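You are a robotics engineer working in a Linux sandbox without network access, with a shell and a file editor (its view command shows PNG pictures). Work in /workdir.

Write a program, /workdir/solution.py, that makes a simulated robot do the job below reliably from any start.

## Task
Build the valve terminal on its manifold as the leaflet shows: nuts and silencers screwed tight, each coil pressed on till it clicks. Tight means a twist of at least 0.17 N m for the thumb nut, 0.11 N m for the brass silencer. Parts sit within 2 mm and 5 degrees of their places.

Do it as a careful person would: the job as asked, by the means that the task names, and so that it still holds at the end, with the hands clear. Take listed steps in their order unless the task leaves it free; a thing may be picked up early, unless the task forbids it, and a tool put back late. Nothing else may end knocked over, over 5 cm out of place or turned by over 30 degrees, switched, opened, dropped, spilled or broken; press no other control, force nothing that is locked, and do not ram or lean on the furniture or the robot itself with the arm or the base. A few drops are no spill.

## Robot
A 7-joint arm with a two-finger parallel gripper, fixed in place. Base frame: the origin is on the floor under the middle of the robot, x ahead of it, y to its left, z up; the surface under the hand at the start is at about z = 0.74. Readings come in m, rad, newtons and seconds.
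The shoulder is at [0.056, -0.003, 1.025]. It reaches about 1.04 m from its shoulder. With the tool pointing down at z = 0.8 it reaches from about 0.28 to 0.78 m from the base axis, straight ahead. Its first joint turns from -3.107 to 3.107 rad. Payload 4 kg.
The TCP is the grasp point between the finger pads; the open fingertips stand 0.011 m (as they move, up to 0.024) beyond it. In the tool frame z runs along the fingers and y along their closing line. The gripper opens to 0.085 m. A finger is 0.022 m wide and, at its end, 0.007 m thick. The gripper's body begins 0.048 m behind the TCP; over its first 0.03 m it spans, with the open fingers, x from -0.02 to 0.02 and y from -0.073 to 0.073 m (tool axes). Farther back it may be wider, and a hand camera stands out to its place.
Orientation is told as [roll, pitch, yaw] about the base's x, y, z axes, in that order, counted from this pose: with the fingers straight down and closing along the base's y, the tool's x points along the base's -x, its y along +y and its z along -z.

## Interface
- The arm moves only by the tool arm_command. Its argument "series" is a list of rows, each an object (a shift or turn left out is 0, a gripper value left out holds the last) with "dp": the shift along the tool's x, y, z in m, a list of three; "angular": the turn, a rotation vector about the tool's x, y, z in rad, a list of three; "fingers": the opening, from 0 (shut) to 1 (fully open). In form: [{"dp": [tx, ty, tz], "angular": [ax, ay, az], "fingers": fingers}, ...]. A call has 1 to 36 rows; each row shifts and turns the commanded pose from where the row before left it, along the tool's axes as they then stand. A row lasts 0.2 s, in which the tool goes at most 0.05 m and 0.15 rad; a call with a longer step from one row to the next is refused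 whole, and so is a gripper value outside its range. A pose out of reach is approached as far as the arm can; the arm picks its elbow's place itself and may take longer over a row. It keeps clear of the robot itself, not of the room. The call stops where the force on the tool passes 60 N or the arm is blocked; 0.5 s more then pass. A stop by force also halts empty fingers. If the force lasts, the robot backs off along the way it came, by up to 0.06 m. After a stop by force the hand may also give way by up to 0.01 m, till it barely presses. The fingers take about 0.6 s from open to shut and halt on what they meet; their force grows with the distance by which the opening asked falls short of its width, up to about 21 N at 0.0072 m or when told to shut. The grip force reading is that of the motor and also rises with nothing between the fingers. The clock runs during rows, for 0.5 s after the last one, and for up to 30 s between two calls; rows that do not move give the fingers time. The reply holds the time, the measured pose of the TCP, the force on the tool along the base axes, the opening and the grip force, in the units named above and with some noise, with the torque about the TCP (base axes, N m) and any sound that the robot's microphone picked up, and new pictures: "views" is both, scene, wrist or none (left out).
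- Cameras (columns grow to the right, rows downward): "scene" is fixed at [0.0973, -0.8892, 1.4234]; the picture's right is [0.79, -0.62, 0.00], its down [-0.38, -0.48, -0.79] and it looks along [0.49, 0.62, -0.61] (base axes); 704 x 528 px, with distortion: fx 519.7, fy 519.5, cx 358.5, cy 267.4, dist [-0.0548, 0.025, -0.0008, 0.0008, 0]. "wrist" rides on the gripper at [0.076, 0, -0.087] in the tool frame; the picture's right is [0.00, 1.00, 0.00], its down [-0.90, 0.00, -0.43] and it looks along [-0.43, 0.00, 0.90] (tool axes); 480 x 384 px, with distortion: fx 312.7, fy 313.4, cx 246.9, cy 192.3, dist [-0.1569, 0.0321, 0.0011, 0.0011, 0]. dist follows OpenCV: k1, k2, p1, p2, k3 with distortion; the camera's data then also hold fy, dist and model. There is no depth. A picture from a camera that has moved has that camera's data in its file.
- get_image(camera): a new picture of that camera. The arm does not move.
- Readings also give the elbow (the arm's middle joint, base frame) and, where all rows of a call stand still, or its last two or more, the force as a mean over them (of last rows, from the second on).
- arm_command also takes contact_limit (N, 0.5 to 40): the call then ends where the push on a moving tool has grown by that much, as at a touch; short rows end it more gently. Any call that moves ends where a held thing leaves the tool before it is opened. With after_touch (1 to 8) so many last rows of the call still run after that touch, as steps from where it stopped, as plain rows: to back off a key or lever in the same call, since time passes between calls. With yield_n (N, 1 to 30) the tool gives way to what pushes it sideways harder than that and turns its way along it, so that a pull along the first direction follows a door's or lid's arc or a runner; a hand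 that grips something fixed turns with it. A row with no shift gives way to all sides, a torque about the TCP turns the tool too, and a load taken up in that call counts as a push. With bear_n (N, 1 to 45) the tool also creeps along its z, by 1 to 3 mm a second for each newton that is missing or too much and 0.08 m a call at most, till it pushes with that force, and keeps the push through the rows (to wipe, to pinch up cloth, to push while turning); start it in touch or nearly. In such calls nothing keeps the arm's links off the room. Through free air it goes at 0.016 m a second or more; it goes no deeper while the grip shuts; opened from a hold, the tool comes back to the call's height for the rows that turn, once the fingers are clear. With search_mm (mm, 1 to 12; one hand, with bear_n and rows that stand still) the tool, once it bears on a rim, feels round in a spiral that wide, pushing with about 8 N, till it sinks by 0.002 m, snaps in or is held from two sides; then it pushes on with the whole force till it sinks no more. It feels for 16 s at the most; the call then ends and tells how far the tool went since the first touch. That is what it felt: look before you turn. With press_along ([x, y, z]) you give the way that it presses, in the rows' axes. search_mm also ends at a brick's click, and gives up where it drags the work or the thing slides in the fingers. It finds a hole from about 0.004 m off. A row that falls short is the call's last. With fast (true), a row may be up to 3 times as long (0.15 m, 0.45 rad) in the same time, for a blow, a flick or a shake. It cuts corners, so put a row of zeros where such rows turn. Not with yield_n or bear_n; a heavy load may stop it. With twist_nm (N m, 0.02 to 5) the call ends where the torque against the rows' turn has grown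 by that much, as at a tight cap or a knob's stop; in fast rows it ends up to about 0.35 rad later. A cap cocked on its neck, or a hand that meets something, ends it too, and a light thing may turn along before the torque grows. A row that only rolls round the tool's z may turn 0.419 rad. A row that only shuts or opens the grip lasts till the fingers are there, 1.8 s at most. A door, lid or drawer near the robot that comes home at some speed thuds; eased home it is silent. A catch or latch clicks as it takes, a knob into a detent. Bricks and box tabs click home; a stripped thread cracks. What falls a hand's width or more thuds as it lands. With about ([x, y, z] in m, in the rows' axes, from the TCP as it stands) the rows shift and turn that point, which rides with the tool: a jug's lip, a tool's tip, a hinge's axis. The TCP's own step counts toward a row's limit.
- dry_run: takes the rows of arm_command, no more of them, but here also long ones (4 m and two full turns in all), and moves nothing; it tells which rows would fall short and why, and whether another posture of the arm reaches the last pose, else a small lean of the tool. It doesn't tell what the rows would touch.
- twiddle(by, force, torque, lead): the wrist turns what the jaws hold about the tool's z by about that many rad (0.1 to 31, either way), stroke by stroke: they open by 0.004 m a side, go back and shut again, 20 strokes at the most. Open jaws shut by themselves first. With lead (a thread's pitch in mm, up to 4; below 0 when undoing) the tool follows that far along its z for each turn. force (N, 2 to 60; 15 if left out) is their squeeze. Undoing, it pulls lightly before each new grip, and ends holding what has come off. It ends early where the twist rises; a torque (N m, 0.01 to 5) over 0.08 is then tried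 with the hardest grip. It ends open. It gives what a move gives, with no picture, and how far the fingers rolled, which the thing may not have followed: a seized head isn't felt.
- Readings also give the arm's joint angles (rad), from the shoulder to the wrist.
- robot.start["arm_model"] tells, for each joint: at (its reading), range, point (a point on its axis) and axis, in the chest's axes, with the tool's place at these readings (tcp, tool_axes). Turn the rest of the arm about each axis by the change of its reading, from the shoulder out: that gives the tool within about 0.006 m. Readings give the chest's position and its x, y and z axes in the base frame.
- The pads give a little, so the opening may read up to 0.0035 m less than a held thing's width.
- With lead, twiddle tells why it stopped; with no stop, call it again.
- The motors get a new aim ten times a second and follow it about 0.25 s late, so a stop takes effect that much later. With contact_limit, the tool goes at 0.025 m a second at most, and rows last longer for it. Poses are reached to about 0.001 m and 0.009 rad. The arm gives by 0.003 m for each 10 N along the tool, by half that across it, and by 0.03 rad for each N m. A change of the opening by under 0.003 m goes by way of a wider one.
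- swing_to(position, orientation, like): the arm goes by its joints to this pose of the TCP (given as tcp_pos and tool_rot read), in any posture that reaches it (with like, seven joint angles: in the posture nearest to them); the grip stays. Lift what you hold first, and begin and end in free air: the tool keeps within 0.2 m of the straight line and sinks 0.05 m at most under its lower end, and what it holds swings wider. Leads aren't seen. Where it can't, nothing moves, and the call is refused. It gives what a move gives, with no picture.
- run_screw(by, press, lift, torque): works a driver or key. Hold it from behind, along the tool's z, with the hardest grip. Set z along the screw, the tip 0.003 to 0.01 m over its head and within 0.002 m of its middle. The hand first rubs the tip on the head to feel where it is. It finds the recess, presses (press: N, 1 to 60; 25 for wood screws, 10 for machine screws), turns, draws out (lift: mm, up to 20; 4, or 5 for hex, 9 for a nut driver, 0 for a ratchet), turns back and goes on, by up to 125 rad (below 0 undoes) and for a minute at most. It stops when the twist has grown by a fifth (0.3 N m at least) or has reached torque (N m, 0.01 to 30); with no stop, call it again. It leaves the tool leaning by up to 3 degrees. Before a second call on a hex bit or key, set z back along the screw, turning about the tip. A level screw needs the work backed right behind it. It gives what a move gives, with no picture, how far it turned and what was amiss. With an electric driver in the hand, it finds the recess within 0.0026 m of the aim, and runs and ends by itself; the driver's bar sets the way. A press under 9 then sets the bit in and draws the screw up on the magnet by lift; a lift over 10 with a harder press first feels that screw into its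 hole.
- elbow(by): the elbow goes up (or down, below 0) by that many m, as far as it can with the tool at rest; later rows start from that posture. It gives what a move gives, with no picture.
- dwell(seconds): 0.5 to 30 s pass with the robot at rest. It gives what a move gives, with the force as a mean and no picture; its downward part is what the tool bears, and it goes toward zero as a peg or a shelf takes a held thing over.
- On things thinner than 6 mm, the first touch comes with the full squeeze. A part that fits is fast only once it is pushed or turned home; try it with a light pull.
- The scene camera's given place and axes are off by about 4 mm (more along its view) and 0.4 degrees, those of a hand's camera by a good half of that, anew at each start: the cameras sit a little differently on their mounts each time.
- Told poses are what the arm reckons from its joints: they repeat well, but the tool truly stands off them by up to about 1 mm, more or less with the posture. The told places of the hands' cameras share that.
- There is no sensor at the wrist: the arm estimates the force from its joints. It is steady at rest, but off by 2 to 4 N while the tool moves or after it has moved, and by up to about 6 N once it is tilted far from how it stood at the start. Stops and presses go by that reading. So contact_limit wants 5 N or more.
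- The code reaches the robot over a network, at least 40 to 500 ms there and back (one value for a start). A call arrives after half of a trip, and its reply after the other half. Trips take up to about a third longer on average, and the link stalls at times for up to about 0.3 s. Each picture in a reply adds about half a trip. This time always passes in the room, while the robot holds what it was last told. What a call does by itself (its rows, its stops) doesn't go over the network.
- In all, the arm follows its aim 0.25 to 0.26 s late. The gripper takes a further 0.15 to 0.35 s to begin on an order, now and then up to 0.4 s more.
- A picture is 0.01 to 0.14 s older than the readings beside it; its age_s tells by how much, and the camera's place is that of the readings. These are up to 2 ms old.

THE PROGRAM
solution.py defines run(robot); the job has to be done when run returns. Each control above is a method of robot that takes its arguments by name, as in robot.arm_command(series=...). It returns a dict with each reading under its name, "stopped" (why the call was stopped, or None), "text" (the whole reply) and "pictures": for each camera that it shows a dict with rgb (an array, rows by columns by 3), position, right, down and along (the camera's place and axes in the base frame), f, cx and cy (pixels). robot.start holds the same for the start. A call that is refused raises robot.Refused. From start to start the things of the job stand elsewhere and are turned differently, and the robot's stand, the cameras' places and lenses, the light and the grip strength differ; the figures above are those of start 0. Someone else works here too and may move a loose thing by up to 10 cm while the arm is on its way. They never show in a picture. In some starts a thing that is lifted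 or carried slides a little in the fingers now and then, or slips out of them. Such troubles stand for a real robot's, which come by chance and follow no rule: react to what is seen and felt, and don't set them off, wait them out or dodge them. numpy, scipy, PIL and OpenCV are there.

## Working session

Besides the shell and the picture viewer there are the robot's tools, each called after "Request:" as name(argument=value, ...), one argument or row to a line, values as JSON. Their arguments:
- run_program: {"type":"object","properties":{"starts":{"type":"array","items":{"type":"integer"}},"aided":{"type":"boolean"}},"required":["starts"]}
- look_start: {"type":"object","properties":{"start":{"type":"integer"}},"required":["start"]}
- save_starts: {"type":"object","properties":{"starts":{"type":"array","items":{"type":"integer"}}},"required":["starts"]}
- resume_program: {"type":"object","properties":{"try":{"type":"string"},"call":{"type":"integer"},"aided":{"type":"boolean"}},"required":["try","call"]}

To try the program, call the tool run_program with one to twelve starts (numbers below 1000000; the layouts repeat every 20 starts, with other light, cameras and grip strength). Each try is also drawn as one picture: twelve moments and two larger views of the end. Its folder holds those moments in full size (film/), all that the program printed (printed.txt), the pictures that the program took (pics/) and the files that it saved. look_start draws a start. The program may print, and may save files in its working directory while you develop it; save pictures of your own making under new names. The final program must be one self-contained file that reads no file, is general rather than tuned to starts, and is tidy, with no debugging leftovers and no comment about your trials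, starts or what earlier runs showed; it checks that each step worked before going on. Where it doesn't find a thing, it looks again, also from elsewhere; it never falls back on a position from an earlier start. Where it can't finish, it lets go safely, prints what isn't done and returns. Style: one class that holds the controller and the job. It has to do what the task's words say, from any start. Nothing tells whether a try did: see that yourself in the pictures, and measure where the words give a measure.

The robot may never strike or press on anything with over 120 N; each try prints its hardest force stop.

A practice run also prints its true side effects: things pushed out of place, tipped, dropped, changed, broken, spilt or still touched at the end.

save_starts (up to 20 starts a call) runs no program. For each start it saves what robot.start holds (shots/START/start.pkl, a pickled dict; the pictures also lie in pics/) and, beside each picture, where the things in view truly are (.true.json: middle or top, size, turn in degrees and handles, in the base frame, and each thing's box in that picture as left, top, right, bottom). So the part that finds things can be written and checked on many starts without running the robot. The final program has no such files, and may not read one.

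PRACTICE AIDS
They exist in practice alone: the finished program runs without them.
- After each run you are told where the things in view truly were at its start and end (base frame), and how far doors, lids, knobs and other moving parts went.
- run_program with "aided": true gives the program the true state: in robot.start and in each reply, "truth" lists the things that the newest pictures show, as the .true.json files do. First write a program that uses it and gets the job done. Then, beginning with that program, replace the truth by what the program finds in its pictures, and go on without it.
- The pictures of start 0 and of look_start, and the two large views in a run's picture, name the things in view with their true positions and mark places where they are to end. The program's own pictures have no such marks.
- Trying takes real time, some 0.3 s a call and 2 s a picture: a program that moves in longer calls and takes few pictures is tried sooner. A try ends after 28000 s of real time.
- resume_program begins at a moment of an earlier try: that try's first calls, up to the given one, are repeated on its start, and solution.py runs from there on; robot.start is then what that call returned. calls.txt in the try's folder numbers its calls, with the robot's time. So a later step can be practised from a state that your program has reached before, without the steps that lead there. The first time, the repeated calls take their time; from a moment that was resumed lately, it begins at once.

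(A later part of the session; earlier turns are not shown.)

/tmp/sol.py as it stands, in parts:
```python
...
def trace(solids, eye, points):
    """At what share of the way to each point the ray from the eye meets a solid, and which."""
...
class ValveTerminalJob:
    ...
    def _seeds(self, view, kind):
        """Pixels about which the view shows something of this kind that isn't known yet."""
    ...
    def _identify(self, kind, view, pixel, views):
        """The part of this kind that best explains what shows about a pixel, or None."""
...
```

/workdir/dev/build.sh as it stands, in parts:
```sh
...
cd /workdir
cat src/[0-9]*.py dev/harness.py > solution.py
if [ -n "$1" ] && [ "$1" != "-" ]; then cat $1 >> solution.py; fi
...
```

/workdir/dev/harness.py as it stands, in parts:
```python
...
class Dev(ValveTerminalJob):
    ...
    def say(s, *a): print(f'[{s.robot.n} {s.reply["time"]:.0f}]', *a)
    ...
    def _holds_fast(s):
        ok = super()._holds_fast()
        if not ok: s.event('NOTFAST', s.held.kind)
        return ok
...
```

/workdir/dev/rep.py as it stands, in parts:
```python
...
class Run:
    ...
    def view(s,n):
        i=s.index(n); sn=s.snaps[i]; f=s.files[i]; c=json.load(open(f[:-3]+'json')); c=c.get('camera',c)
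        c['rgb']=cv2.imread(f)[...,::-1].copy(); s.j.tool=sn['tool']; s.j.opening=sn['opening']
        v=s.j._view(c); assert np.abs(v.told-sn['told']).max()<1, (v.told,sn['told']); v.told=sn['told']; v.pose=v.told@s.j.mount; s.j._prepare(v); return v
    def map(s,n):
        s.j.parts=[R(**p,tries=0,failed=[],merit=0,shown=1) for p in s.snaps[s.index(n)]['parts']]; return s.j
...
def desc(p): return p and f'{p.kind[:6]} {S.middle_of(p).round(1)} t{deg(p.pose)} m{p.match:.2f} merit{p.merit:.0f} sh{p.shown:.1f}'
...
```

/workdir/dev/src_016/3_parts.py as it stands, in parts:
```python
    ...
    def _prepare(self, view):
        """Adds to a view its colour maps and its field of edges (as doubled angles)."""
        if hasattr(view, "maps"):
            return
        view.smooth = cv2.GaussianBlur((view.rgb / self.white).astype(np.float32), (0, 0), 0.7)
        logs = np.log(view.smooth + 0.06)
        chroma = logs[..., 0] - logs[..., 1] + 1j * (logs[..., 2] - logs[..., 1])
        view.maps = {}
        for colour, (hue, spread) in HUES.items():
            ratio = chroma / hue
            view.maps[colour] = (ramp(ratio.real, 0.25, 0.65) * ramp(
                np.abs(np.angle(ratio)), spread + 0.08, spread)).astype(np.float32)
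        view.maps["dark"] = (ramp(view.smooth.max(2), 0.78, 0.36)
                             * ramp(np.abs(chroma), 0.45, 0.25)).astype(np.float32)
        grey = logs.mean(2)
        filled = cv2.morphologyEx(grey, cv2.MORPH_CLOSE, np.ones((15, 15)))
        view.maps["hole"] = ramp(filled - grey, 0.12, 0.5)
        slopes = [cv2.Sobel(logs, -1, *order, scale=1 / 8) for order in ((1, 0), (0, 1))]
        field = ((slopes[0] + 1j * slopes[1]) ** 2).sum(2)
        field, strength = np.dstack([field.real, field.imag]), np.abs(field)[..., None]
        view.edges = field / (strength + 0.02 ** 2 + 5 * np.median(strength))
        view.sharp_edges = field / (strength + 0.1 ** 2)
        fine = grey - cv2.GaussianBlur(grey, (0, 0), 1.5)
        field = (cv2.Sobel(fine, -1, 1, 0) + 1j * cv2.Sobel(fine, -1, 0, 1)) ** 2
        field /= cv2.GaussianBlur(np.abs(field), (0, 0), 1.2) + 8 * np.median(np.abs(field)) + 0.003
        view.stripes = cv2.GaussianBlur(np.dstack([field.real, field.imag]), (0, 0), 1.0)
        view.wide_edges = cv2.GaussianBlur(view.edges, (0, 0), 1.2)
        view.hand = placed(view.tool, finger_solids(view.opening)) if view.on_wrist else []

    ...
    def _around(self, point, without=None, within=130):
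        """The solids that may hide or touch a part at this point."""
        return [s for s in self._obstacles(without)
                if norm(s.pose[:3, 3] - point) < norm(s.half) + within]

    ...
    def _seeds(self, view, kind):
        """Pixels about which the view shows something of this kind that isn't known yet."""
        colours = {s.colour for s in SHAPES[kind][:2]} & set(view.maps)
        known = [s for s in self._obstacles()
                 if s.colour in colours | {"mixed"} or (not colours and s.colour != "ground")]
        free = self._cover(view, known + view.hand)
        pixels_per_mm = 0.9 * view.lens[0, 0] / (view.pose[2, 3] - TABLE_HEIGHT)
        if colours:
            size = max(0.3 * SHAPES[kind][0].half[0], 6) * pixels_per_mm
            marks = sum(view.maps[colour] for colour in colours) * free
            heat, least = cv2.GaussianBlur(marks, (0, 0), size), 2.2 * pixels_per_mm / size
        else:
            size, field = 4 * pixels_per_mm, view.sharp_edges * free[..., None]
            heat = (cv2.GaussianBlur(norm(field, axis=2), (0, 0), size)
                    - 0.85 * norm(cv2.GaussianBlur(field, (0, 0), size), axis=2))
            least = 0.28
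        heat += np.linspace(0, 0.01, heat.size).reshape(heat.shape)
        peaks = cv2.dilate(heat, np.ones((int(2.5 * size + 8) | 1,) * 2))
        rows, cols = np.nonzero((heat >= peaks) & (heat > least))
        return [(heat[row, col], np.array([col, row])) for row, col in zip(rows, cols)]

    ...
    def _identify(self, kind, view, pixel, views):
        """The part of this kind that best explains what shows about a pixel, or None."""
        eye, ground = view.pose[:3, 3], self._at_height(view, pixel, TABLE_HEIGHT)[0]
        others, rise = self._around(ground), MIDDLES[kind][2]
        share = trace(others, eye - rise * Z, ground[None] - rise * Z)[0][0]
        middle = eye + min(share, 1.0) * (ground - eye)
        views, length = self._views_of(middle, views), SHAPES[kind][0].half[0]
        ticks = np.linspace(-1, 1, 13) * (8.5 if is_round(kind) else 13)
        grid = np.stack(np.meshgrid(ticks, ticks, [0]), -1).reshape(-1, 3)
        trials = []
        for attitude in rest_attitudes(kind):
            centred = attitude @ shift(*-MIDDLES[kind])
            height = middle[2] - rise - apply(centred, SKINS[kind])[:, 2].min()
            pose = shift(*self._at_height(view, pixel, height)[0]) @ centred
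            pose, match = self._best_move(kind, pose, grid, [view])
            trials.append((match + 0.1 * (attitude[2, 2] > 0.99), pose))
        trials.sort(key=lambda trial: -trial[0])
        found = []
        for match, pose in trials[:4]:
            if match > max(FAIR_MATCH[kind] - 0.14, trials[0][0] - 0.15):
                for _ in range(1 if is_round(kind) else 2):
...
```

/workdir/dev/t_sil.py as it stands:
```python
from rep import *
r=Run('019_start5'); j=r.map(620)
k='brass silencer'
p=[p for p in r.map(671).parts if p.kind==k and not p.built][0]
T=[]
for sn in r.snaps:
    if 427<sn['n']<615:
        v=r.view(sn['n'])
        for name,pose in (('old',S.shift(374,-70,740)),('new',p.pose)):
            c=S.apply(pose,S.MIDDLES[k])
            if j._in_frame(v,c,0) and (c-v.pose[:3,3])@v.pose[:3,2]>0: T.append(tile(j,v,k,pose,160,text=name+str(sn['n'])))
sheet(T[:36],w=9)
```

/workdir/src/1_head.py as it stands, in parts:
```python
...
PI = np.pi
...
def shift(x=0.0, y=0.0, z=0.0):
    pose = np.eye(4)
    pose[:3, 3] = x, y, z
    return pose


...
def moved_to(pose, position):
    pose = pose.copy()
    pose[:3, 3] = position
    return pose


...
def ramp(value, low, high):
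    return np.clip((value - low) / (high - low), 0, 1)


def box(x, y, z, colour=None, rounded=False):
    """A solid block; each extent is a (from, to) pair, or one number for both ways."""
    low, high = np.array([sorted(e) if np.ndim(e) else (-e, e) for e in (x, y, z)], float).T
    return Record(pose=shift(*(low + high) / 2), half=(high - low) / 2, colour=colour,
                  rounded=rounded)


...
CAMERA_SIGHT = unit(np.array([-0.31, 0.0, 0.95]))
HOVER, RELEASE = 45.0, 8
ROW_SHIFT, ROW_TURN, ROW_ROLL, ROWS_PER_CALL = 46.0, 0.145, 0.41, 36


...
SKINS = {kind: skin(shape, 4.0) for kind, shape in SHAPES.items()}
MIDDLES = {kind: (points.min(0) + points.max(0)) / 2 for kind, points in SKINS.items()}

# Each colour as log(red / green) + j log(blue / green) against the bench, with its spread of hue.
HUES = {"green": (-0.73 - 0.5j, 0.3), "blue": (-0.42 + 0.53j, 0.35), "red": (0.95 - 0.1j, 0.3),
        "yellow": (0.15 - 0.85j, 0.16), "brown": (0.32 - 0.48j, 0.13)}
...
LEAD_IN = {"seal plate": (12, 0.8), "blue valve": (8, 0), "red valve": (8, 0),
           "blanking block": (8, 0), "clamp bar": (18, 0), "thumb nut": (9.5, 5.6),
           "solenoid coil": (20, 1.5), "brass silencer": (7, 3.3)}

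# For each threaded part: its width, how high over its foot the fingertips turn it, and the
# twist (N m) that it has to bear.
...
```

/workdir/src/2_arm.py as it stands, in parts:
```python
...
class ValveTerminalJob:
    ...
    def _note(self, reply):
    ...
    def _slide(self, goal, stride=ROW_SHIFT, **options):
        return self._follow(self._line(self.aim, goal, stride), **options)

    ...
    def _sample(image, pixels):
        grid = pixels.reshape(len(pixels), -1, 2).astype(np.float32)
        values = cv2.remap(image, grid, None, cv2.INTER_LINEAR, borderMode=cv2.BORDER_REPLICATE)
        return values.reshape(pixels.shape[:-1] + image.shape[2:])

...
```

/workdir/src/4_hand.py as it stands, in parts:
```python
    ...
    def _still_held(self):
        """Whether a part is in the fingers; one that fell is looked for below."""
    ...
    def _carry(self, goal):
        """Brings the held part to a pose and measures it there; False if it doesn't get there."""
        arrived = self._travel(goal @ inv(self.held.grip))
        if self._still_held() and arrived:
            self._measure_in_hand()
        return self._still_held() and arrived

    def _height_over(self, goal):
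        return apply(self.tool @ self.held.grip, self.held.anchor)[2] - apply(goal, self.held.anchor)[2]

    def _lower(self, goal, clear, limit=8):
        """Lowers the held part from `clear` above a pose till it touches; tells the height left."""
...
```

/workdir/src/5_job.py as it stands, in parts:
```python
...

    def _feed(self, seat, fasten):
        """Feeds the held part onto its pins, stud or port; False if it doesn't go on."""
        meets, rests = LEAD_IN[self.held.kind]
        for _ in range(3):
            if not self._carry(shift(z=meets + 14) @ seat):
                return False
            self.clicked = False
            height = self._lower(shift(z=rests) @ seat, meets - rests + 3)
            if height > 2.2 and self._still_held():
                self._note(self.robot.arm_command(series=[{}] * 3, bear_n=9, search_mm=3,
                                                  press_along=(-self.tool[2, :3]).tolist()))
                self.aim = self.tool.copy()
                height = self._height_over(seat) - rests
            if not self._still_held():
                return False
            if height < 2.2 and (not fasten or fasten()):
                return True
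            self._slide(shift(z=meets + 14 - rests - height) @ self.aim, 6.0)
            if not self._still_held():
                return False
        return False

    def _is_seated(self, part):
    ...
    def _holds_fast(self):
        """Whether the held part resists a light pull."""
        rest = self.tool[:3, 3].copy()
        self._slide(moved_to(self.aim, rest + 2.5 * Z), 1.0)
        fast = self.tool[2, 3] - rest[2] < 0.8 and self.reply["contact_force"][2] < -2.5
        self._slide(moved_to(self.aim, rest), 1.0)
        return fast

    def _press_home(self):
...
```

```bash
cd /workdir && grep -h "HIGH\|NOTFAST\|NOCLICK\|ASIDE\|LOST\|NOPICK\|UNSEATED" runs/016_start{0,2,3,6,9}/printed.txt runs/019_start{5,8,10,16}/printed.txt | grep "^\[" | cut -c1-100; for r in 016_start{0,2,3,6,9} 019_start{5,8,10,16}; do echo $r; grep -A6 "HIGH" runs/$r/printed.txt | grep "^\[\|!" | cut -c1-170 | head -30; done
```

```text
[551 949] NOCLICK
[160 219] HIGH blue valve 4.6
[257 375] NOPICK clamp bar
[263 381] NOPICK clamp bar
[302 445] NOTFAST thumb nut
[519 921] NOCLICK
[604 1036] NOCLICK
[269 398] NOPICK clamp bar
[275 404] NOPICK clamp bar
[309 451] NOPICK thumb nut
[421 663] NOTFAST thumb nut
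[425 676] NOTFAST thumb nut
[434 692] HIGH thumb nut 3.2
[629 1084] NOPICK solenoid coil
[750 1307] NOTFAST brass silencer
[754 1320] NOTFAST brass silencer
[306 441] NOPICK clamp bar
[312 449] NOPICK clamp bar
[519 890] NOCLICK
[582 980] NOCLICK
[512 1036] NOCLICK
[544 1086] NOPICK solenoid coil
[547 1138] NOCLICK
[353 651] NOPICK thumb nut
[626 1226] NOTFAST brass silencer
[630 1240] NOTFAST brass silencer
[294 538] HIGH thumb nut 2.8
[299 565] NOTFAST thumb nut
[303 579] NOTFAST thumb nut
[315 608] NOTFAST thumb nut
[319 623] NOTFAST thumb nut
[331 652] NOTFAST thumb nut
[335 667] NOTFAST thumb nut
[337 675] ASIDE thumb nut
[417 876] NOTFAST thumb nut
[421 890] NOTFAST thumb nut
[429 911] HIGH thumb nut 3.0
[723 1627] NOTFAST brass silencer
[475 1014] NOCLICK
[557 1167] NOCLICK
[579 1205] HIGH brass silencer 2.5
[584 1231] NOTFAST brass silencer
[588 1245] NOTFAST brass silencer
016_start0
016_start2
[160 219] HIGH blue valve 4.6
     ! 162 arm_command ['the tool went since the first touch: [-0.0009, -0.0002, -0.0001]']
[166 242] seated True 0.82 [-1.  -0.1 -0.3] true[-0.4  0.2  0.1] t0
[166 242] CHECK blue valve
[169 246] plan red valve [712. 298. 763.] tilt 0.0 m0.67 final c1.0 w64/82 a[-0.  0. 14.] p0
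[172 252]   hover True true[ 0.3 -0.1  0.1] t0
[175 257]   shut w63.9 g27.9 tip750.2 (0.3, False) [-0.3, 1.4, 1.3]
016_start3
[434 692] HIGH thumb nut 3.2
     ! 436 arm_command ['the tool went since the first touch: [-0.0007, -0.0002, -0.0029]', 'stopped in row 3: it sank and bears again, or is held from two sides; the com
[440 706]   thread True 5.0
[472 782] CHECK thumb nut
     ! 491 twiddle ['fingers rolled: 0.035', 'strokes: 2', 'stopped: the twist at the wrist rose to the torque asked for']
[495 844] seated True 0.8 [-0.1  0.2 -0. ] true[-0.2 -0.  -1. ] t0
[495 844] CHECK tight
016_start6
016_start9
019_start5
019_start8
019_start10
[294 538] HIGH thumb nut 2.8
     ! 296 arm_command ['the tool went since the first touch: [-0.001, -0.0016, -0.0046]']
[299 565] NOTFAST thumb nut
[303 579] NOTFAST thumb nut
[304 584]   thread False False
[308 593]   hand 0.77 [-3.1 -0.2 -0. ] true[2.3 1.4 3.9] t0
[311 599]   lower -0.2 xy [-0.1  0.3] [0.9, 0.2, 2.0] True
[429 911] HIGH thumb nut 3.0
     ! 431 arm_command ['the tool went since the first touch: [-0.0011, -0.0002, 0.0001]', 'stopped in row 3: it sank and bears again, or is held from two sides; the comm
[435 928]   thread True 5.5
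[467 1026] CHECK thumb nut
     ! 488 twiddle ['fingers rolled: 0.035', 'strokes: 2', 'stopped: the twist at the wrist rose to the torque asked for']
[492 1099] seated True 0.81 [-0.6  0.8 -0. ] true[-2.  -0.1 -1.1] t0
[492 1099] CHECK tight
019_start16
[579 1205] HIGH brass silencer 2.5
     ! 581 arm_command ['the tool went since the first touch: [-0.0004, 0.0001, -0.0001]']
[584 1231] NOTFAST brass silencer
[588 1245] NOTFAST brass silencer
[589 1250]   thread False False
[593 1259]   hand 0.70 [-1.  -0.3  0.7] 
[596 1264]   lower -1.3 xy [-1.4 -0.7] [-3.2, -1.1, 3.6] True
```

```bash
cd /workdir && cp -r src dev/src_019 && python - <<'E'
import re
def sub(path, old, new, count=1):
    s=open(path).read(); assert s.count(old)>=1, (path, old); assert count!=1 or s.count(old)==1, (path, old, s.count(old)); open(path,'w').write(s.replace(old,new))
H,A,P,D,J=['src/'+n for n in ('1_head.py','2_arm.py','3_parts.py','4_hand.py','5_job.py')]
sub(H,'''def box(x, y, z, colour''','''def packed(values):
    """A map of values from -1 to 1, as bytes."""
    return np.uint8(np.clip(values, -1, 1) * 127 + 128.5)


def unpacked(image):
    return (image - np.float32(128)) / 127 if image.dtype == np.uint8 else image


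def box(x, y, z, colour''')
sub(A,"return values.reshape(pixels.shape[:-1] + image.shape[2:])","return unpacked(values).reshape(pixels.shape[:-1] + image.shape[2:])")
sub(P,'''            view.maps[colour] = (ramp(ratio.real, 0.25, 0.65) * ramp(
                np.abs(np.angle(ratio)), spread + 0.08, spread)).astype(np.float32)
        view.maps["dark"] = (ramp(view.smooth.max(2), 0.78, 0.36)
                             * ramp(np.abs(chroma), 0.45, 0.25)).astype(np.float32)
''','''            view.maps[colour] = packed(ramp(ratio.real, 0.25, 0.65)
                                       * ramp(np.abs(np.angle(ratio)), spread + 0.08, spread))
        view.maps["dark"] = packed(ramp(view.smooth.max(2), 0.78, 0.36)
                                   * ramp(np.abs(chroma), 0.45, 0.25))
''')
sub(P,'view.maps["hole"] = ramp(filled - grey, 0.12, 0.5)','view.maps["hole"] = packed(ramp(filled - grey, 0.12, 0.5))')
sub(P,'''        view.edges = field / (strength + 0.02 ** 2 + 5 * np.median(strength))
        view.sharp_edges = field / (strength + 0.1 ** 2)
''','''        view.edges = packed(field / (strength + 0.02 ** 2 + 5 * np.median(strength)))
        view.wide_edges = cv2.GaussianBlur(view.edges, (0, 0), 1.2)
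        view.sharp_edges = packed(field / (strength + 0.1 ** 2))
''')
sub(P,'''        view.stripes = cv2.GaussianBlur(np.dstack([field.real, field.imag]), (0, 0), 1.0)
        view.wide_edges = cv2.GaussianBlur(view.edges, (0, 0), 1.2)
''','''        view.stripes = packed(cv2.GaussianBlur(np.dstack([field.real, field.imag]), (0, 0), 1.0))
''')
sub(P,"marks = sum(view.maps[colour] for colour in colours) * free","marks = sum(unpacked(view.maps[colour]) for colour in colours) * free")
sub(P,"view.sharp_edges * free[..., None]","unpacked(view.sharp_edges) * free[..., None]")
# marks
sub(H,'''MIDDLES = {kind: (points.min(0) + points.max(0)) / 2 for kind, points in SKINS.items()}
''','''MIDDLES = {kind: (points.min(0) + points.max(0)) / 2 for kind, points in SKINS.items()}
# The middle of what catches the eye in a picture of each part.
MARKS = {**MIDDLES, "brass silencer": 29 * Z, "blue valve": 14 * Z, "red valve": 14 * Z}
''')
sub(P,"others, rise = self._around(ground), MIDDLES[kind][2]","others, rise = self._around(ground), MARKS[kind][2]")
sub(P,'''            centred = attitude @ shift(*-MIDDLES[kind])
            height = middle[2]''','''            centred = attitude @ shift(*-MARKS[kind])
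            height = middle[2]''')
# feed
sub(J,'''    def _feed(self, seat, fasten):
        """Feeds the held part onto its pins, stud or port; False if it doesn't go on."""
        meets, rests = LEAD_IN[self.held.kind]
        for _ in range(3):
            if not self._carry(shift(z=meets + 14) @ seat):
                return False
            self.clicked = False
            height = self._lower(shift(z=rests) @ seat, meets - rests + 3)
            if height > 2.2 and self._still_held():
                self._note(self.robot.arm_command(series=[{}] * 3, bear_n=9, search_mm=3,
                                                  press_along=(-self.tool[2, :3]).tolist()))
                self.aim = self.tool.copy()
                height = self._height_over(seat) - rests
            if not self._still_held():
                return False
            if height < 2.2 and (not fasten or fasten()):
                return True
            self._slide(shift(z=meets + 14 - rests - height) @ self.aim, 6.0)
            if not self._still_held():
                return False
        return False
''','''    def _feel_for(self, seat):
        """Lowers the held part onto its seat, and tries close around where it meets a rim."""
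        meets, rests = LEAD_IN[self.held.kind]
        clear = meets - rests + 3
        for dx, dy in PROBES:
            height = self._lower(shift(dx, dy, rests) @ seat, clear)
            if not self._still_held():
                return False
            if height < 2.2:
                return True
            clear = height + 2.5
        return False

    def _feed(self, seat, fasten):
        """Feeds the held part onto its pins, stud or port; False if it doesn't go on."""
        above = shift(z=LEAD_IN[self.held.kind][0] + 14) @ seat
        for _ in range(2):
            self.clicked = False
            if not self._carry(above):
                return False
            if self._feel_for(seat) and (not fasten or fasten()):
                return True
            if self._still_held():
                self._slide(shift(z=-self._height_over(above)) @ self.aim, 6.0)
            if not self._still_held():
                return False
        return False
''')
sub(J,'fast = self.tool[2, 3] - rest[2] < 0.8 and self.reply["contact_force"][2] < -2.5','fast = self.tool[2, 3] - rest[2] < 1.0')
sub(H,'''# For each threaded part''','''# Where a part is tried around its seat: twice in the middle, then in two rings.
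PROBES = [(0, 0)] * 2 + [(radius * np.cos(k * PI / 3), radius * np.sin(k * PI / 3))
                         for radius in (1.3, 2.4) for k in np.array((0, 3, 1, 4, 2, 5)) + (radius > 2) / 2]

# For each threaded part''')
E
cd dev && export OMP_NUM_THREADS=1 OPENBLAS_NUM_THREADS=1 && timeout 200 python t_mem.py; cd ..;  for r in 016_start{2,3,6,9} 019_start{5,8,10,16}; do ls runs/$r/trace.txt 2>/dev/null; done
```

```text
import (98, 98)
load (100, 100)
views (207, 207)
{'rgb': (dtype('uint8'), 552), 'smooth': (dtype('float32'), 2211), 'edges': (dtype('uint8'), 368), 'wide_edges': (dtype('uint8'), 368), 'sharp_edges': (dtype('uint8'), 368), 'stripes': (dtype('uint8'), 368), 'green': (dtype('uint8'), 184), 'blue': (dtype('uint8'), 184), 'red': (dtype('uint8'), 184), 'yellow': (dtype('uint8'), 184), 'brown': (dtype('uint8'), 184), 'dark': (dtype('uint8'), 184), 'hole': (dtype('uint8'), 184)}
discover (208, 208) 19 19.760070323944092
runs/019_start5/trace.txt
runs/019_start8/trace.txt
runs/019_start10/trace.txt
runs/019_start16/trace.txt
```

```bash
cd /workdir && python - <<'E'
import re,numpy as np
for r in ('019_start5','019_start8','019_start10','019_start16'):
    L=[]
    for l in open(f'runs/{r}/trace.txt'):
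        m=re.match(r'(\d+) (\w+) (\d+) (.*?) t[\d.]+ \[(.*?)\] r \[(.*?)\] F \[(.*?)\] w([\d.]+)',l)
        if m: L.append((int(m[1]),m[2],int(m[3]),m[4],np.array(m[5].split(),float),np.array(m[7].split(','),float),float(m[8])))
    for a,b,c in zip(L,L[1:],L[2:]):
        if a[2]>=5 and not a[3] and b[2] in (2,3,4) and c[2] in (2,3,4) and not b[3] and not c[3] and b[6]<25 and np.linalg.norm(b[4]-a[4])<3.5 and np.linalg.norm(c[4]-a[4])<2:
            print(r,b[0],'rise',round(b[4][2]-a[4][2],1),'F',a[5][2],b[5][2],'w',b[6])
E
cd dev; export OMP_NUM_THREADS=1 OPENBLAS_NUM_THREADS=1; timeout 550 python per4.py
```

```text
019_start5 704 rise 0.0 F -0.4 -4.6 w 20.0
019_start8 310 rise 0.0 F 0.7 -4.7 w 23.7
019_start8 625 rise 0.0 F 2.8 0.8 w 19.5
019_start8 629 rise 0.0 F 3.3 1.1 w 19.5
019_start10 298 rise 0.0 F 9.5 4.3 w 23.3
019_start10 302 rise 0.0 F 7.5 6.2 w 23.3
019_start10 314 rise 2.3 F 4.3 1.1 w 23.3
019_start10 318 rise 2.4 F 4.6 0.9 w 23.3
019_start10 330 rise 2.0 F 2.4 1.6 w 23.7
019_start10 334 rise 2.4 F 0.4 -0.5 w 23.7
019_start10 365 rise 0.0 F 2.2 -5.2 w 23.3
019_start10 420 rise 0.1 F 3.1 -1.9 w 23.3
019_start10 434 rise 0.0 F 2.6 -2.7 w 23.3
019_start10 722 rise 0.0 F -0.2 -1.9 w 19.6
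019_start10 726 rise 0.0 F 2.4 -3.5 w 19.6
019_start16 363 rise 0.0 F 0.3 -4.0 w 23.6
019_start16 583 rise 0.0 F 7.4 4.8 w 20.0
019_start16 587 rise 0.0 F 10.6 7.4 w 20.0
019_start16 599 rise 0.0 F -0.8 -3.4 w 19.6
0 30s | seal  5 0.72/0.00 n5| clamp 1 0.85/0.00 n3| blue  2 0.82/0.00 n2| red v 2 0.76/0.00 n2| brass 2 0.82/0.00 n2| solen 4 0.75/0.00 n27| blank 1 0.74/0.33 n24| thumb 2 0.82/0.48 n33
1 34s | seal  5 0.71/0.00 n5| clamp 1 0.82/0.00 n1| blue  2 0.76/0.00 n2| red v 2 0.76/0.00 n2| brass 2 0.79/0.00 n2| solen 4 0.67/0.07 n26| blank 1 0.65/0.14 n19| thumb 2 0.82/0.32 n27
2 32s | seal  5 0.66/0.00 n9| clamp 1 0.76/0.00 n1| blue  2 0.71/0.00 n2| red v 2 0.73/0.00 n2| brass 2 0.77/0.00 n2| solen 4 0.72/0.00 n21| blank 1 0.75/0.00 n17| thumb 2 0.75/0.57 n26
3 35s | seal  5 0.70/0.00 n5| clamp 1 0.80/0.25 n2| blue  2 0.74/0.00 n2| red v 2 0.80/0.00 n2| brass 2 0.82/0.00 n2| solen 4 0.67/0.16 n19| blank 1 0.72/0.31 n16| thumb 2 0.78/0.57 n23
6 44s | seal  5 0.70/0.00 n5| clamp 1 0.80/0.00 n1| blue  2 0.80/0.00 n3| red v 2 0.81/0.00 n2| brass 2 0.85/0.00 n2| solen 4 0.70/0.32 n23| blank 1 0.75/0.19 n19| thumb 2 0.69/0.37 n30
9 30s | seal  5 0.70/0.00 n5| clamp 1 0.78/0.00 n2| blue  2 0.73/0.00 n2| red v 2 0.71/0.00 n2| brass 2 0.79/0.00 n2| solen 4 0.75/0.36 n35| blank 1 0.82/0.29 n26| thumb 2 0.75/0.40 n29
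10 28s | seal  5 0.70/0.00 n5| clamp 1 0.83/0.00 n1| blue  2 0.78/0.00 n2| red v 2 0.79/0.00 n2| brass 2 0.83/0.00 n2| solen 4 0.73/0.00 n20| blank 1 0.70/0.21 n16| thumb 2 0.78/0.38 n27
   solenoid coil [364.  43. 756.] err 3.6 tilt 0/0 m 0.76
11 36s | seal  5 0.69/0.00 n5| clamp 1 0.80/0.00 n2| blue  2 0.75/0.00 n2| red v 2 0.77/0.00 n2| brass 2 0.83/0.00 n2| solen 4 0.67/0.00 n23| blank 1 0.80/0.17 n17| thumb 2 0.69/0.40 n29
13 31s | seal  5 0.73/0.00 n5| clamp 1 0.87/0.00 n1| blue  2 0.79/0.00 n2| red v 2 0.78/0.00 n2| brass 2 0.79/0.00 n2| solen 4 0.77/0.33 n23| blank 1 0.70/0.20 n17| thumb 2 0.74/0.22 n31
14 37s | seal  5 0.70/0.00 n5| clamp 1 0.79/0.00 n1| blue  2 0.71/0.00 n2| red v 2 0.80/0.00 n2| brass 2 0.83/0.00 n2| solen 4 0.72/0.00 n20| blank 1 0.76/0.42 n17| thumb 2 0.63/0.50 n31
16 23s | seal  5 0.70/0.00 n5| clamp 1 0.80/0.00 n1| blue  2 0.72/0.00 n2| red v 2 0.75/0.00 n2| brass 2 0.69/0.00 n2| solen 4 0.71/0.12 n19| blank 1 0.78/0.27 n12| thumb 2 0.75/0.26 n26
```

```bash
cd /workdir && python - <<'E'
def sub(path, old, new):
    s=open(path).read(); assert s.count(old)==1, (path, old, s.count(old)); open(path,'w').write(s.replace(old,new))
J='src/5_job.py'
sub(J,'''        rest = self.tool[:3, 3].copy()
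        self._slide(moved_to(self.aim, rest + 2.5 * Z), 1.0)
        fast = self.tool[2, 3] - rest[2] < 1.0
        self._slide(moved_to(self.aim, rest), 1.0)
        return fast
''','''        rest, push = self.tool[2, 3], max(self.reply["contact_force"][2], 0)
        self._slide(shift(z=2.5 + GIVE * push) @ self.aim, 1.0)
        rise = self.tool[2, 3] - rest
        self._slide(shift(z=-2.5) @ self.aim, 1.0)
        return rise < 1.0
''')
sub('src/1_head.py','HOVER, RELEASE = 45.0, 8\n','HOVER, RELEASE = 45.0, 8\nGIVE = 0.33  # how far the arm gives for each newton along the tool\n')
sub('dev/harness.py','''        ok = super()._holds_fast()
''','''        z = s.tool[2, 3]; f = s.reply['contact_force'][2]; ok = super()._holds_fast(); s.say('  pull', ok, f, s.reply['contact_force'][2], round(s.tool[2, 3] - z, 1))
''')
E
dev/build.sh; cd dev; export OMP_NUM_THREADS=1; timeout 300 python t_sil.py >/dev/null; cat > t_sil2.py <<'E'
from rep import *
r=Run('019_start5'); j=r.map(620); V=[r.view(n) for n in (614,617,620,623,626,629)]
k='brass silencer'
for i,v in enumerate(V):
    for heat,px in j._seeds(v,k): print(i,desc(j._identify(k,v,px,V)), '|', desc(j._identify(k,v,px,[v])))
E
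timeout 300 python t_sil2.py
```

```text
0 brass  [ 416.1 -179.8  750. ] t90.0 m0.80 merit270 sh2.8 | brass  [ 416.1 -179.8  750. ] t90.0 m0.81 merit102 sh1.0
2 brass  [ 416.1 -179.8  750. ] t90.0 m0.80 merit270 sh2.8 | None
3 brass  [ 416.2 -179.7  750. ] t90.0 m0.77 merit231 sh2.7 | brass  [ 416.2 -180.   750. ] t90.0 m0.77 merit95 sh1.0
4 brass  [ 416.2 -179.8  750. ] t90.0 m0.80 merit270 sh2.8 | brass  [ 417.5 -182.7  745.7] t90.0 m0.87 merit110 sh1.0
5 brass  [ 416.1 -179.8  750. ] t90.0 m0.80 merit270 sh2.8 | brass  [ 416.4 -182.9  745.8] t90.0 m0.83 merit73 sh0.8
```

Request:
run_program(
  starts=[1,4,7,11,12,13,14,15,17,18,19],
  aided=true,
)

```text
start 1: the program ran to its end; ended at 1645 s after 799 calls; force stops 0; side effects: none; picture: runs/020_start1/film.png
truly, at the start (base frame, m): seal plate middle [0.693, 0.243, 0.758], turned -92.0 degrees; seal plate middle [0.691, 0.2, 0.758], turned -92.0 degrees; seal plate middle [0.69, 0.157, 0.758], turned -92.0 degrees; seal plate middle [0.689, 0.114, 0.758], turned -92.0 degrees; seal plate middle [0.688, 0.071, 0.758], turned -92.0 degrees; blue valve middle [0.502, 0.55, 0.768], turned 35.0 degrees; red valve middle [0.447, 0.285, 0.763], turned 79.0 degrees; blanking block middle [0.598, 0.35, 0.761], turned 41.0 degrees; blue valve middle [0.578, 0.58, 0.763], turned -85.0 degrees; red valve middle [0.682, 0.392, 0.769], turned -32.0 degrees; clamp bar middle [0.595, -0.066, 0.762], turned -1.0 degrees; thumb nut middle [0.398, -0.223, 0.749], turned 10.0 degrees; thumb nut middle [0.75, -0.168, 0.749], turned 99.0 degrees; solenoid coil middle [0.647, -0.1, 0.761], turned -37.0 degrees; solenoid coil middle [0.373, -0.142, 0.753], turned 112.0 degrees; solenoid coil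 middle [0.522, -0.029, 0.755], turned -132.0 degrees
truly, at the end (base frame, m): seal plate middle [0.56, 0.198, 0.776], turned -90.0 degrees; seal plate middle [0.56, 0.16, 0.776], turned -90.0 degrees; seal plate middle [0.56, 0.122, 0.776], turned -90.0 degrees; seal plate middle [0.56, 0.084, 0.776], turned -90.0 degrees; blue valve middle [0.56, 0.236, 0.801], turned -90.0 degrees; red valve middle [0.56, 0.198, 0.801], turned -90.0 degrees; blanking block middle [0.56, 0.16, 0.791], turned 90.0 degrees; blue valve middle [0.56, 0.122, 0.801], turned -90.0 degrees; red valve middle [0.56, 0.084, 0.801], turned -90.0 degrees; clamp bar middle [0.55, 0.159, 0.808], turned 90.0 degrees; thumb nut middle [0.55, 0.27, 0.821], turned -173.0 degrees; thumb nut middle [0.55, 0.05, 0.821], turned -66.0 degrees; solenoid coil middle [0.579, 0.236, 0.817], turned -48.0 degrees; solenoid coil middle [0.579, 0.122, 0.818], turned 130.0 degrees; solenoid coil middle [0.579, 0.084, 0.818], turned -141.0 degrees; solenoid coil middle [0.579, 0.198, 0.818], turned 34.0 degrees
                                                                                                                                                                                                                                                                                                                                                                                                                                                                                                                                                                                                                                                                                                                                                                                                                                                                                                                                                                                                                                                                                                                                                                                                                                                                                                                                                              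                                                                                                                                                                                                                                                                                                                                                                                                                                                                                                                                                                                                                                  
99 HIGH seal plate 7.4; 101 LOST seal plate [-0.  0. 63.]; 104 NEAR seal plate [([0.0, -1.0, 2.0], 0.0, 0.71, 'true[-0.4  0.8  0.5] t0')]; 239 LOST blue valve [ 19. 412.  52.]; 242 NEAR blue valve [([7.0, 404.0, -11.0], 0.0, 0.87, 'true[0.2 0.2 0.2] t0')]; 242 NOPICK blue valve; 316 HOME [ 0.   0.6  0.1  1.5 -0.1  1.1  0.3] stopped in row 7: the held thing left the tool; the commanded pose is now the measured one; 320 LOST clamp bar [ -9. -23. 118.]; 333 NEAR clamp bar []; 333 SEARCH clamp bar; 575 NOCLICK; 619 NOCLICK; 797 HOME [-0.6  1.1 -1.3  1.5  1.   1.4  0.2]  [] 19

start 4: the program ran to its end; ended at 1278 s after 699 calls; force stops 0; side effects: none; picture: runs/020_start4/film.png
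truly, at the start (base frame, m): seal plate middle [0.691, 0.134, 0.758], turned -87.0 degrees; seal plate middle [0.694, 0.091, 0.758], turned -87.0 degrees; seal plate middle [0.696, 0.048, 0.758], turned -87.0 degrees; seal plate middle [0.699, 0.005, 0.758], turned -87.0 degrees; seal plate middle [0.701, -0.038, 0.758], turned -87.0 degrees; blue valve middle [0.433, 0.321, 0.763], turned -143.0 degrees; red valve middle [0.655, 0.511, 0.763], turned -107.0 degrees; blanking block middle [0.482, 0.433, 0.761], turned -102.0 degrees; blue valve middle [0.792, 0.411, 0.763], turned 84.0 degrees; red valve middle [0.686, 0.253, 0.763], turned 110.0 degrees; clamp bar middle [0.595, -0.112, 0.762], turned 0.0 degrees; thumb nut middle [0.592, -0.262, 0.757], turned -31.0 degrees; thumb nut middle [0.639, -0.196, 0.757], turned -167.0 degrees; solenoid coil middle [0.793, -0.245, 0.753], turned 75.0 degrees; solenoid coil middle [0.42, -0.269, 0.753], turned 93.0 degrees; solenoid coil middle [0.798, -0.201, 0.753], turned -118.0 degrees
truly, at the end (base frame, m): seal plate middle [0.56, 0.186, 0.776], turned -90.0 degrees; seal plate middle [0.56, 0.148, 0.776], turned -90.0 degrees; seal plate middle [0.56, 0.11, 0.776], turned -90.0 degrees; seal plate middle [0.56, 0.072, 0.776], turned -90.0 degrees; seal plate middle [0.56, 0.034, 0.776], turned 90.0 degrees; blue valve middle [0.56, 0.186, 0.801], turned -90.0 degrees; red valve middle [0.56, 0.034, 0.801], turned -90.0 degrees; blanking block middle [0.56, 0.11, 0.791], turned -90.0 degrees; blue valve middle [0.56, 0.072, 0.801], turned -91.0 degrees; red valve middle [0.56, 0.148, 0.801], turned -90.0 degrees; clamp bar middle [0.55, 0.11, 0.808], turned 90.0 degrees; thumb nut middle [0.55, 0.22,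 0.821], turned 95.0 degrees; thumb nut middle [0.55, 0.0, 0.821], turned 90.0 degrees; solenoid coil middle [0.579, 0.034, 0.818], turned 64.0 degrees; solenoid coil middle [0.579, 0.148, 0.818], turned -178.0 degrees; solenoid coil middle [0.579, 0.072, 0.818], turned 114.0 degrees
                                                                                                                                                                                                                                                                                                                                                                                                                                                                                                                                                                                                                                                                                                                                                                                                                                                                                                                                                                                                                                                                                                                                                                                                                                                                                                                                                                                                                                                                                                                                                                                                                                                                                                                                                                                                                                                                                                                                                                                                                                                                                                                                                                                                   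                                                                                                                                                                                                                                                                                                                              
509 NOCLICK; 697 HOME [-0.6  1.  -1.1  1.5  0.9  1.3  0.3]  [] 19

start 7: the program ran to its end; ended at 574 s after 235 calls; force stops 0; side effects: none; picture: runs/020_start7/film.png
truly, at the start (base frame, m): seal plate middle [0.682, 0.371, 0.758], turned -89.0 degrees; seal plate middle [0.682, 0.328, 0.758], turned -89.0 degrees; seal plate middle [0.682, 0.285, 0.758], turned -89.0 degrees; seal plate middle [0.683, 0.242, 0.758], turned -89.0 degrees; seal plate middle [0.683, 0.199, 0.758], turned -89.0 degrees; blue valve middle [0.476, 0.654, 0.763], turned 167.0 degrees; red valve middle [0.342, 0.542, 0.763], turned -72.0 degrees; blanking block middle [0.776, 0.532, 0.753], turned 154.0 degrees; blue valve middle [0.722, 0.455, 0.763], turned -1.0 degrees; red valve middle [0.484, 0.365, 0.768], turned 121.0 degrees; clamp bar middle [0.595, 0.038, 0.762], turned 0.0 degrees; thumb nut middle [0.398, 0.107, 0.749], turned 119.0 degrees; thumb nut middle [0.757, -0.141, 0.749], turned -129.0 degrees; solenoid coil middle [0.428, 0.227, 0.753], turned 26.0 degrees; solenoid coil middle [0.363, -0.04, 0.753], turned 52.0 degrees; solenoid coil middle [0.714, 0.139, 0.753], turned -67.0 degrees
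truly, at the end (base frame, m): seal plate middle [0.56, 0.184, 0.776], turned 90.0 degrees; seal plate middle [0.56, 0.336, 0.776], turned 90.0 degrees; seal plate middle [0.56, 0.261, 0.776], turned -90.0 degrees; seal plate middle [0.56, 0.223, 0.776], turned -90.0 degrees; blue valve middle [0.476, 0.654, 0.763], turned 167.0 degrees; red valve middle [0.342, 0.542, 0.763], turned -72.0 degrees; blanking block middle [0.776, 0.532, 0.753], turned 154.0 degrees; blue valve middle [0.56, 0.336, 0.801], turned -90.0 degrees; red valve middle [0.56, 0.299, 0.801], turned -90.0 degrees; clamp bar middle [0.595, 0.038, 0.762], turned 0.0 degrees; thumb nut middle [0.398, 0.107, 0.749], turned 119.0 degrees; thumb nut middle [0.757, -0.141, 0.749], turned -129.0 degrees; solenoid coil middle [0.428, 0.227, 0.753], turned 26.0 degrees; solenoid coil middle [0.363, -0.04, 0.753], turned 52.0 degrees; solenoid coil middle [0.714, 0.139, 0.753], turned -67.0 degrees; solenoid coil middle [0.775, -0.045, 0.753], turned 44.0 degrees
                                                                                                                                                                                                                                                                                                                                                                                                                                                                                                                                                                                                                                                                                                                                                                                                                                                                                                                                                                                                                                                                                                                                                                                                                                                                                                                                                                                                             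                                                                                                                                                                                                                                                                                                                                                                                                                                                                                                                                                                                                                                                                                                                                           
160 HIGH blue valve 5.6; 194 ROOM blanking block; 197 ROOM blanking block; 200 ROOM blanking block; 203 ROOM blanking block; 206 ROOM blanking block; 209 ROOM blanking block; 212 ROOM blanking block; 215 ROOM blanking block; 218 ROOM blanking block; 221 ROOM blanking block; 224 ROOM blanking block; 227 ROOM blanking block; 230 ROOM blanking block; 233 ROOM blanking block; 233 HOME [ 0.7  1.1  0.1  0.9 -0.2  0.6 -0.2]  [] 7

start 11: the program ran to its end; ended at 1842 s after 881 calls; force stops 0; side effects: none; picture: runs/020_start11/film.png
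truly, at the start (base frame, m): seal plate middle [0.68, 0.275, 0.758], turned -86.0 degrees; seal plate middle [0.683, 0.232, 0.758], turned -86.0 degrees; seal plate middle [0.686, 0.189, 0.758], turned -86.0 degrees; seal plate middle [0.689, 0.146, 0.758], turned -86.0 degrees; seal plate middle [0.692, 0.103, 0.758], turned -86.0 degrees; blue valve middle [0.615, 0.609, 0.768], turned -67.0 degrees; red valve middle [0.697, 0.377, 0.763], turned 180.0 degrees; blanking block middle [0.455, 0.279, 0.753], turned 108.0 degrees; blue valve middle [0.482, 0.397, 0.768], turned -114.0 degrees; red valve middle [0.816, 0.452, 0.763], turned 5.0 degrees; clamp bar middle [0.615, -0.006, 0.762], turned 0.0 degrees; thumb nut middle [0.476, -0.151, 0.752], turned 92.0 degrees; thumb nut middle [0.405, 0.185, 0.749], turned 133.0 degrees; solenoid coil middle [0.476, 0.231, 0.751], turned 71.0 degrees; solenoid coil middle [0.488, 0.154, 0.751], turned -90.0 degrees; solenoid coil middle [0.47, -0.058, 0.751], turned 90.0 degrees
truly, at the end (base frame, m): seal plate middle [0.56, 0.248, 0.776], turned -90.0 degrees; seal plate middle [0.56, 0.21, 0.776], turned -90.0 degrees; seal plate middle [0.56, 0.172, 0.776], turned -90.0 degrees; seal plate middle [0.56, 0.134, 0.776], turned -90.0 degrees; blue valve middle [0.56, 0.172, 0.801], turned -90.0 degrees; red valve middle [0.56, 0.248, 0.801], turned -90.0 degrees; blanking block middle [0.56, 0.21, 0.791], turned 90.0 degrees; blue valve middle [0.56, 0.286, 0.801], turned -89.0 degrees; red valve middle [0.56, 0.134, 0.801], turned -90.0 degrees; clamp bar middle [0.549, 0.21, 0.807], turned 90.0 degrees; thumb nut middle [0.55, 0.1, 0.821], turned 117.0 degrees; solenoid coil middle [0.579, 0.172, 0.817],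 turned -73.0 degrees; solenoid coil middle [0.579, 0.134, 0.817], turned 168.0 degrees; brass silencer middle [0.578, 0.062, 0.788], turned -41.0 degrees; fittings board middle [0.615, -0.074, 0.749], turned -90.0 degrees; seal rest middle [0.686, 0.189, 0.748], turned -86.0 degrees
                                                                                                                                                                                                                                                                                                                                                                                                                                                                                                                                                                                                                                                                                                                                                                                                                                                                                                                                                                                                                                                                                                                                                                                                                                                                                                                                                                                                                                                                                                                                                                                                                                                                                                                                                                                                                                                                                                                                                                                                                                                                                                                                                                                                   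                                                                                                                                                                                                                                                                                                                              
665 NOCLICK; 879 HOME [-0.4  1.  -1.2  1.5  0.9  1.3  0.3]  [] 19

start 12: the program ran to its end; ended at 1267 s after 726 calls; force stops 0; side effects: none; picture: runs/020_start12/film.png
truly, at the start (base frame, m): seal plate middle [0.687, 0.28, 0.758], turned -89.0 degrees; seal plate middle [0.688, 0.237, 0.758], turned -89.0 degrees; seal plate middle [0.688, 0.194, 0.758], turned -89.0 degrees; seal plate middle [0.689, 0.151, 0.758], turned -89.0 degrees; seal plate middle [0.69, 0.108, 0.758], turned -89.0 degrees; blue valve middle [0.585, 0.623, 0.763], turned 124.0 degrees; red valve middle [0.459, 0.318, 0.763], turned -141.0 degrees; blanking block middle [0.681, 0.36, 0.753], turned 133.0 degrees; blue valve middle [0.634, 0.485, 0.771], turned -151.0 degrees; red valve middle [0.529, 0.415, 0.771], turned -121.0 degrees; clamp bar middle [0.595, -0.012, 0.762], turned 0.0 degrees; thumb nut middle [0.503, -0.053, 0.757], turned -38.0 degrees; thumb nut middle [0.335, 0.01, 0.749], turned -144.0 degrees; solenoid coil middle [0.765, -0.201, 0.753], turned -101.0 degrees; solenoid coil middle [0.473, -0.149, 0.761], turned -86.0 degrees; solenoid coil middle [0.661, 0.051, 0.753], turned 42.0 degrees
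truly, at the end (base frame, m): seal plate middle [0.56, 0.286, 0.776], turned -90.0 degrees; seal plate middle [0.56, 0.248, 0.776], turned -90.0 degrees; seal plate middle [0.56, 0.21, 0.776], turned -90.0 degrees; seal plate middle [0.56, 0.172, 0.776], turned -90.0 degrees; seal plate middle [0.56, 0.134, 0.776], turned -90.0 degrees; blue valve middle [0.56, 0.173, 0.801], turned -90.0 degrees; red valve middle [0.56, 0.248, 0.801], turned -90.0 degrees; blanking block middle [0.56, 0.21, 0.791], turned 90.0 degrees; blue valve middle [0.56, 0.286, 0.801], turned -90.0 degrees; red valve middle [0.56, 0.134, 0.801], turned -90.0 degrees; clamp bar middle [0.549, 0.21, 0.807], turned 90.0 degrees; thumb nut middle [0.55, 0.1, 0.821], turned -90.0 degrees; thumb nut middle [0.55, 0.32, 0.82], turned -46.0 degrees; solenoid coil middle [0.579, 0.173, 0.817], turned 146.0 degrees; solenoid coil middle [0.579, 0.248, 0.817], turned -11.0 degrees; solenoid coil middle [0.579, 0.286, 0.817], turned 41.0 degrees
                                                                                                                                                                                                                                                                                                                                                                                                                                                                                                                                                                                                                                                                                                                                                                                                                                                                                                                                                                                                                                                                                                                                                                                                                                                                                                                                                                                                                            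                                                                                                                                                                                                                                                                                                                                                                                                                                                                                                                                                                                                                                                                                                                                                                                                                                                                                                                                                                                                                                                                           
491 NOCLICK; 513 NOCLICK; 575 NOCLICK; 724 HOME [-0.5  1.1 -1.3  1.5  1.1  1.4  0.2]  [] 19

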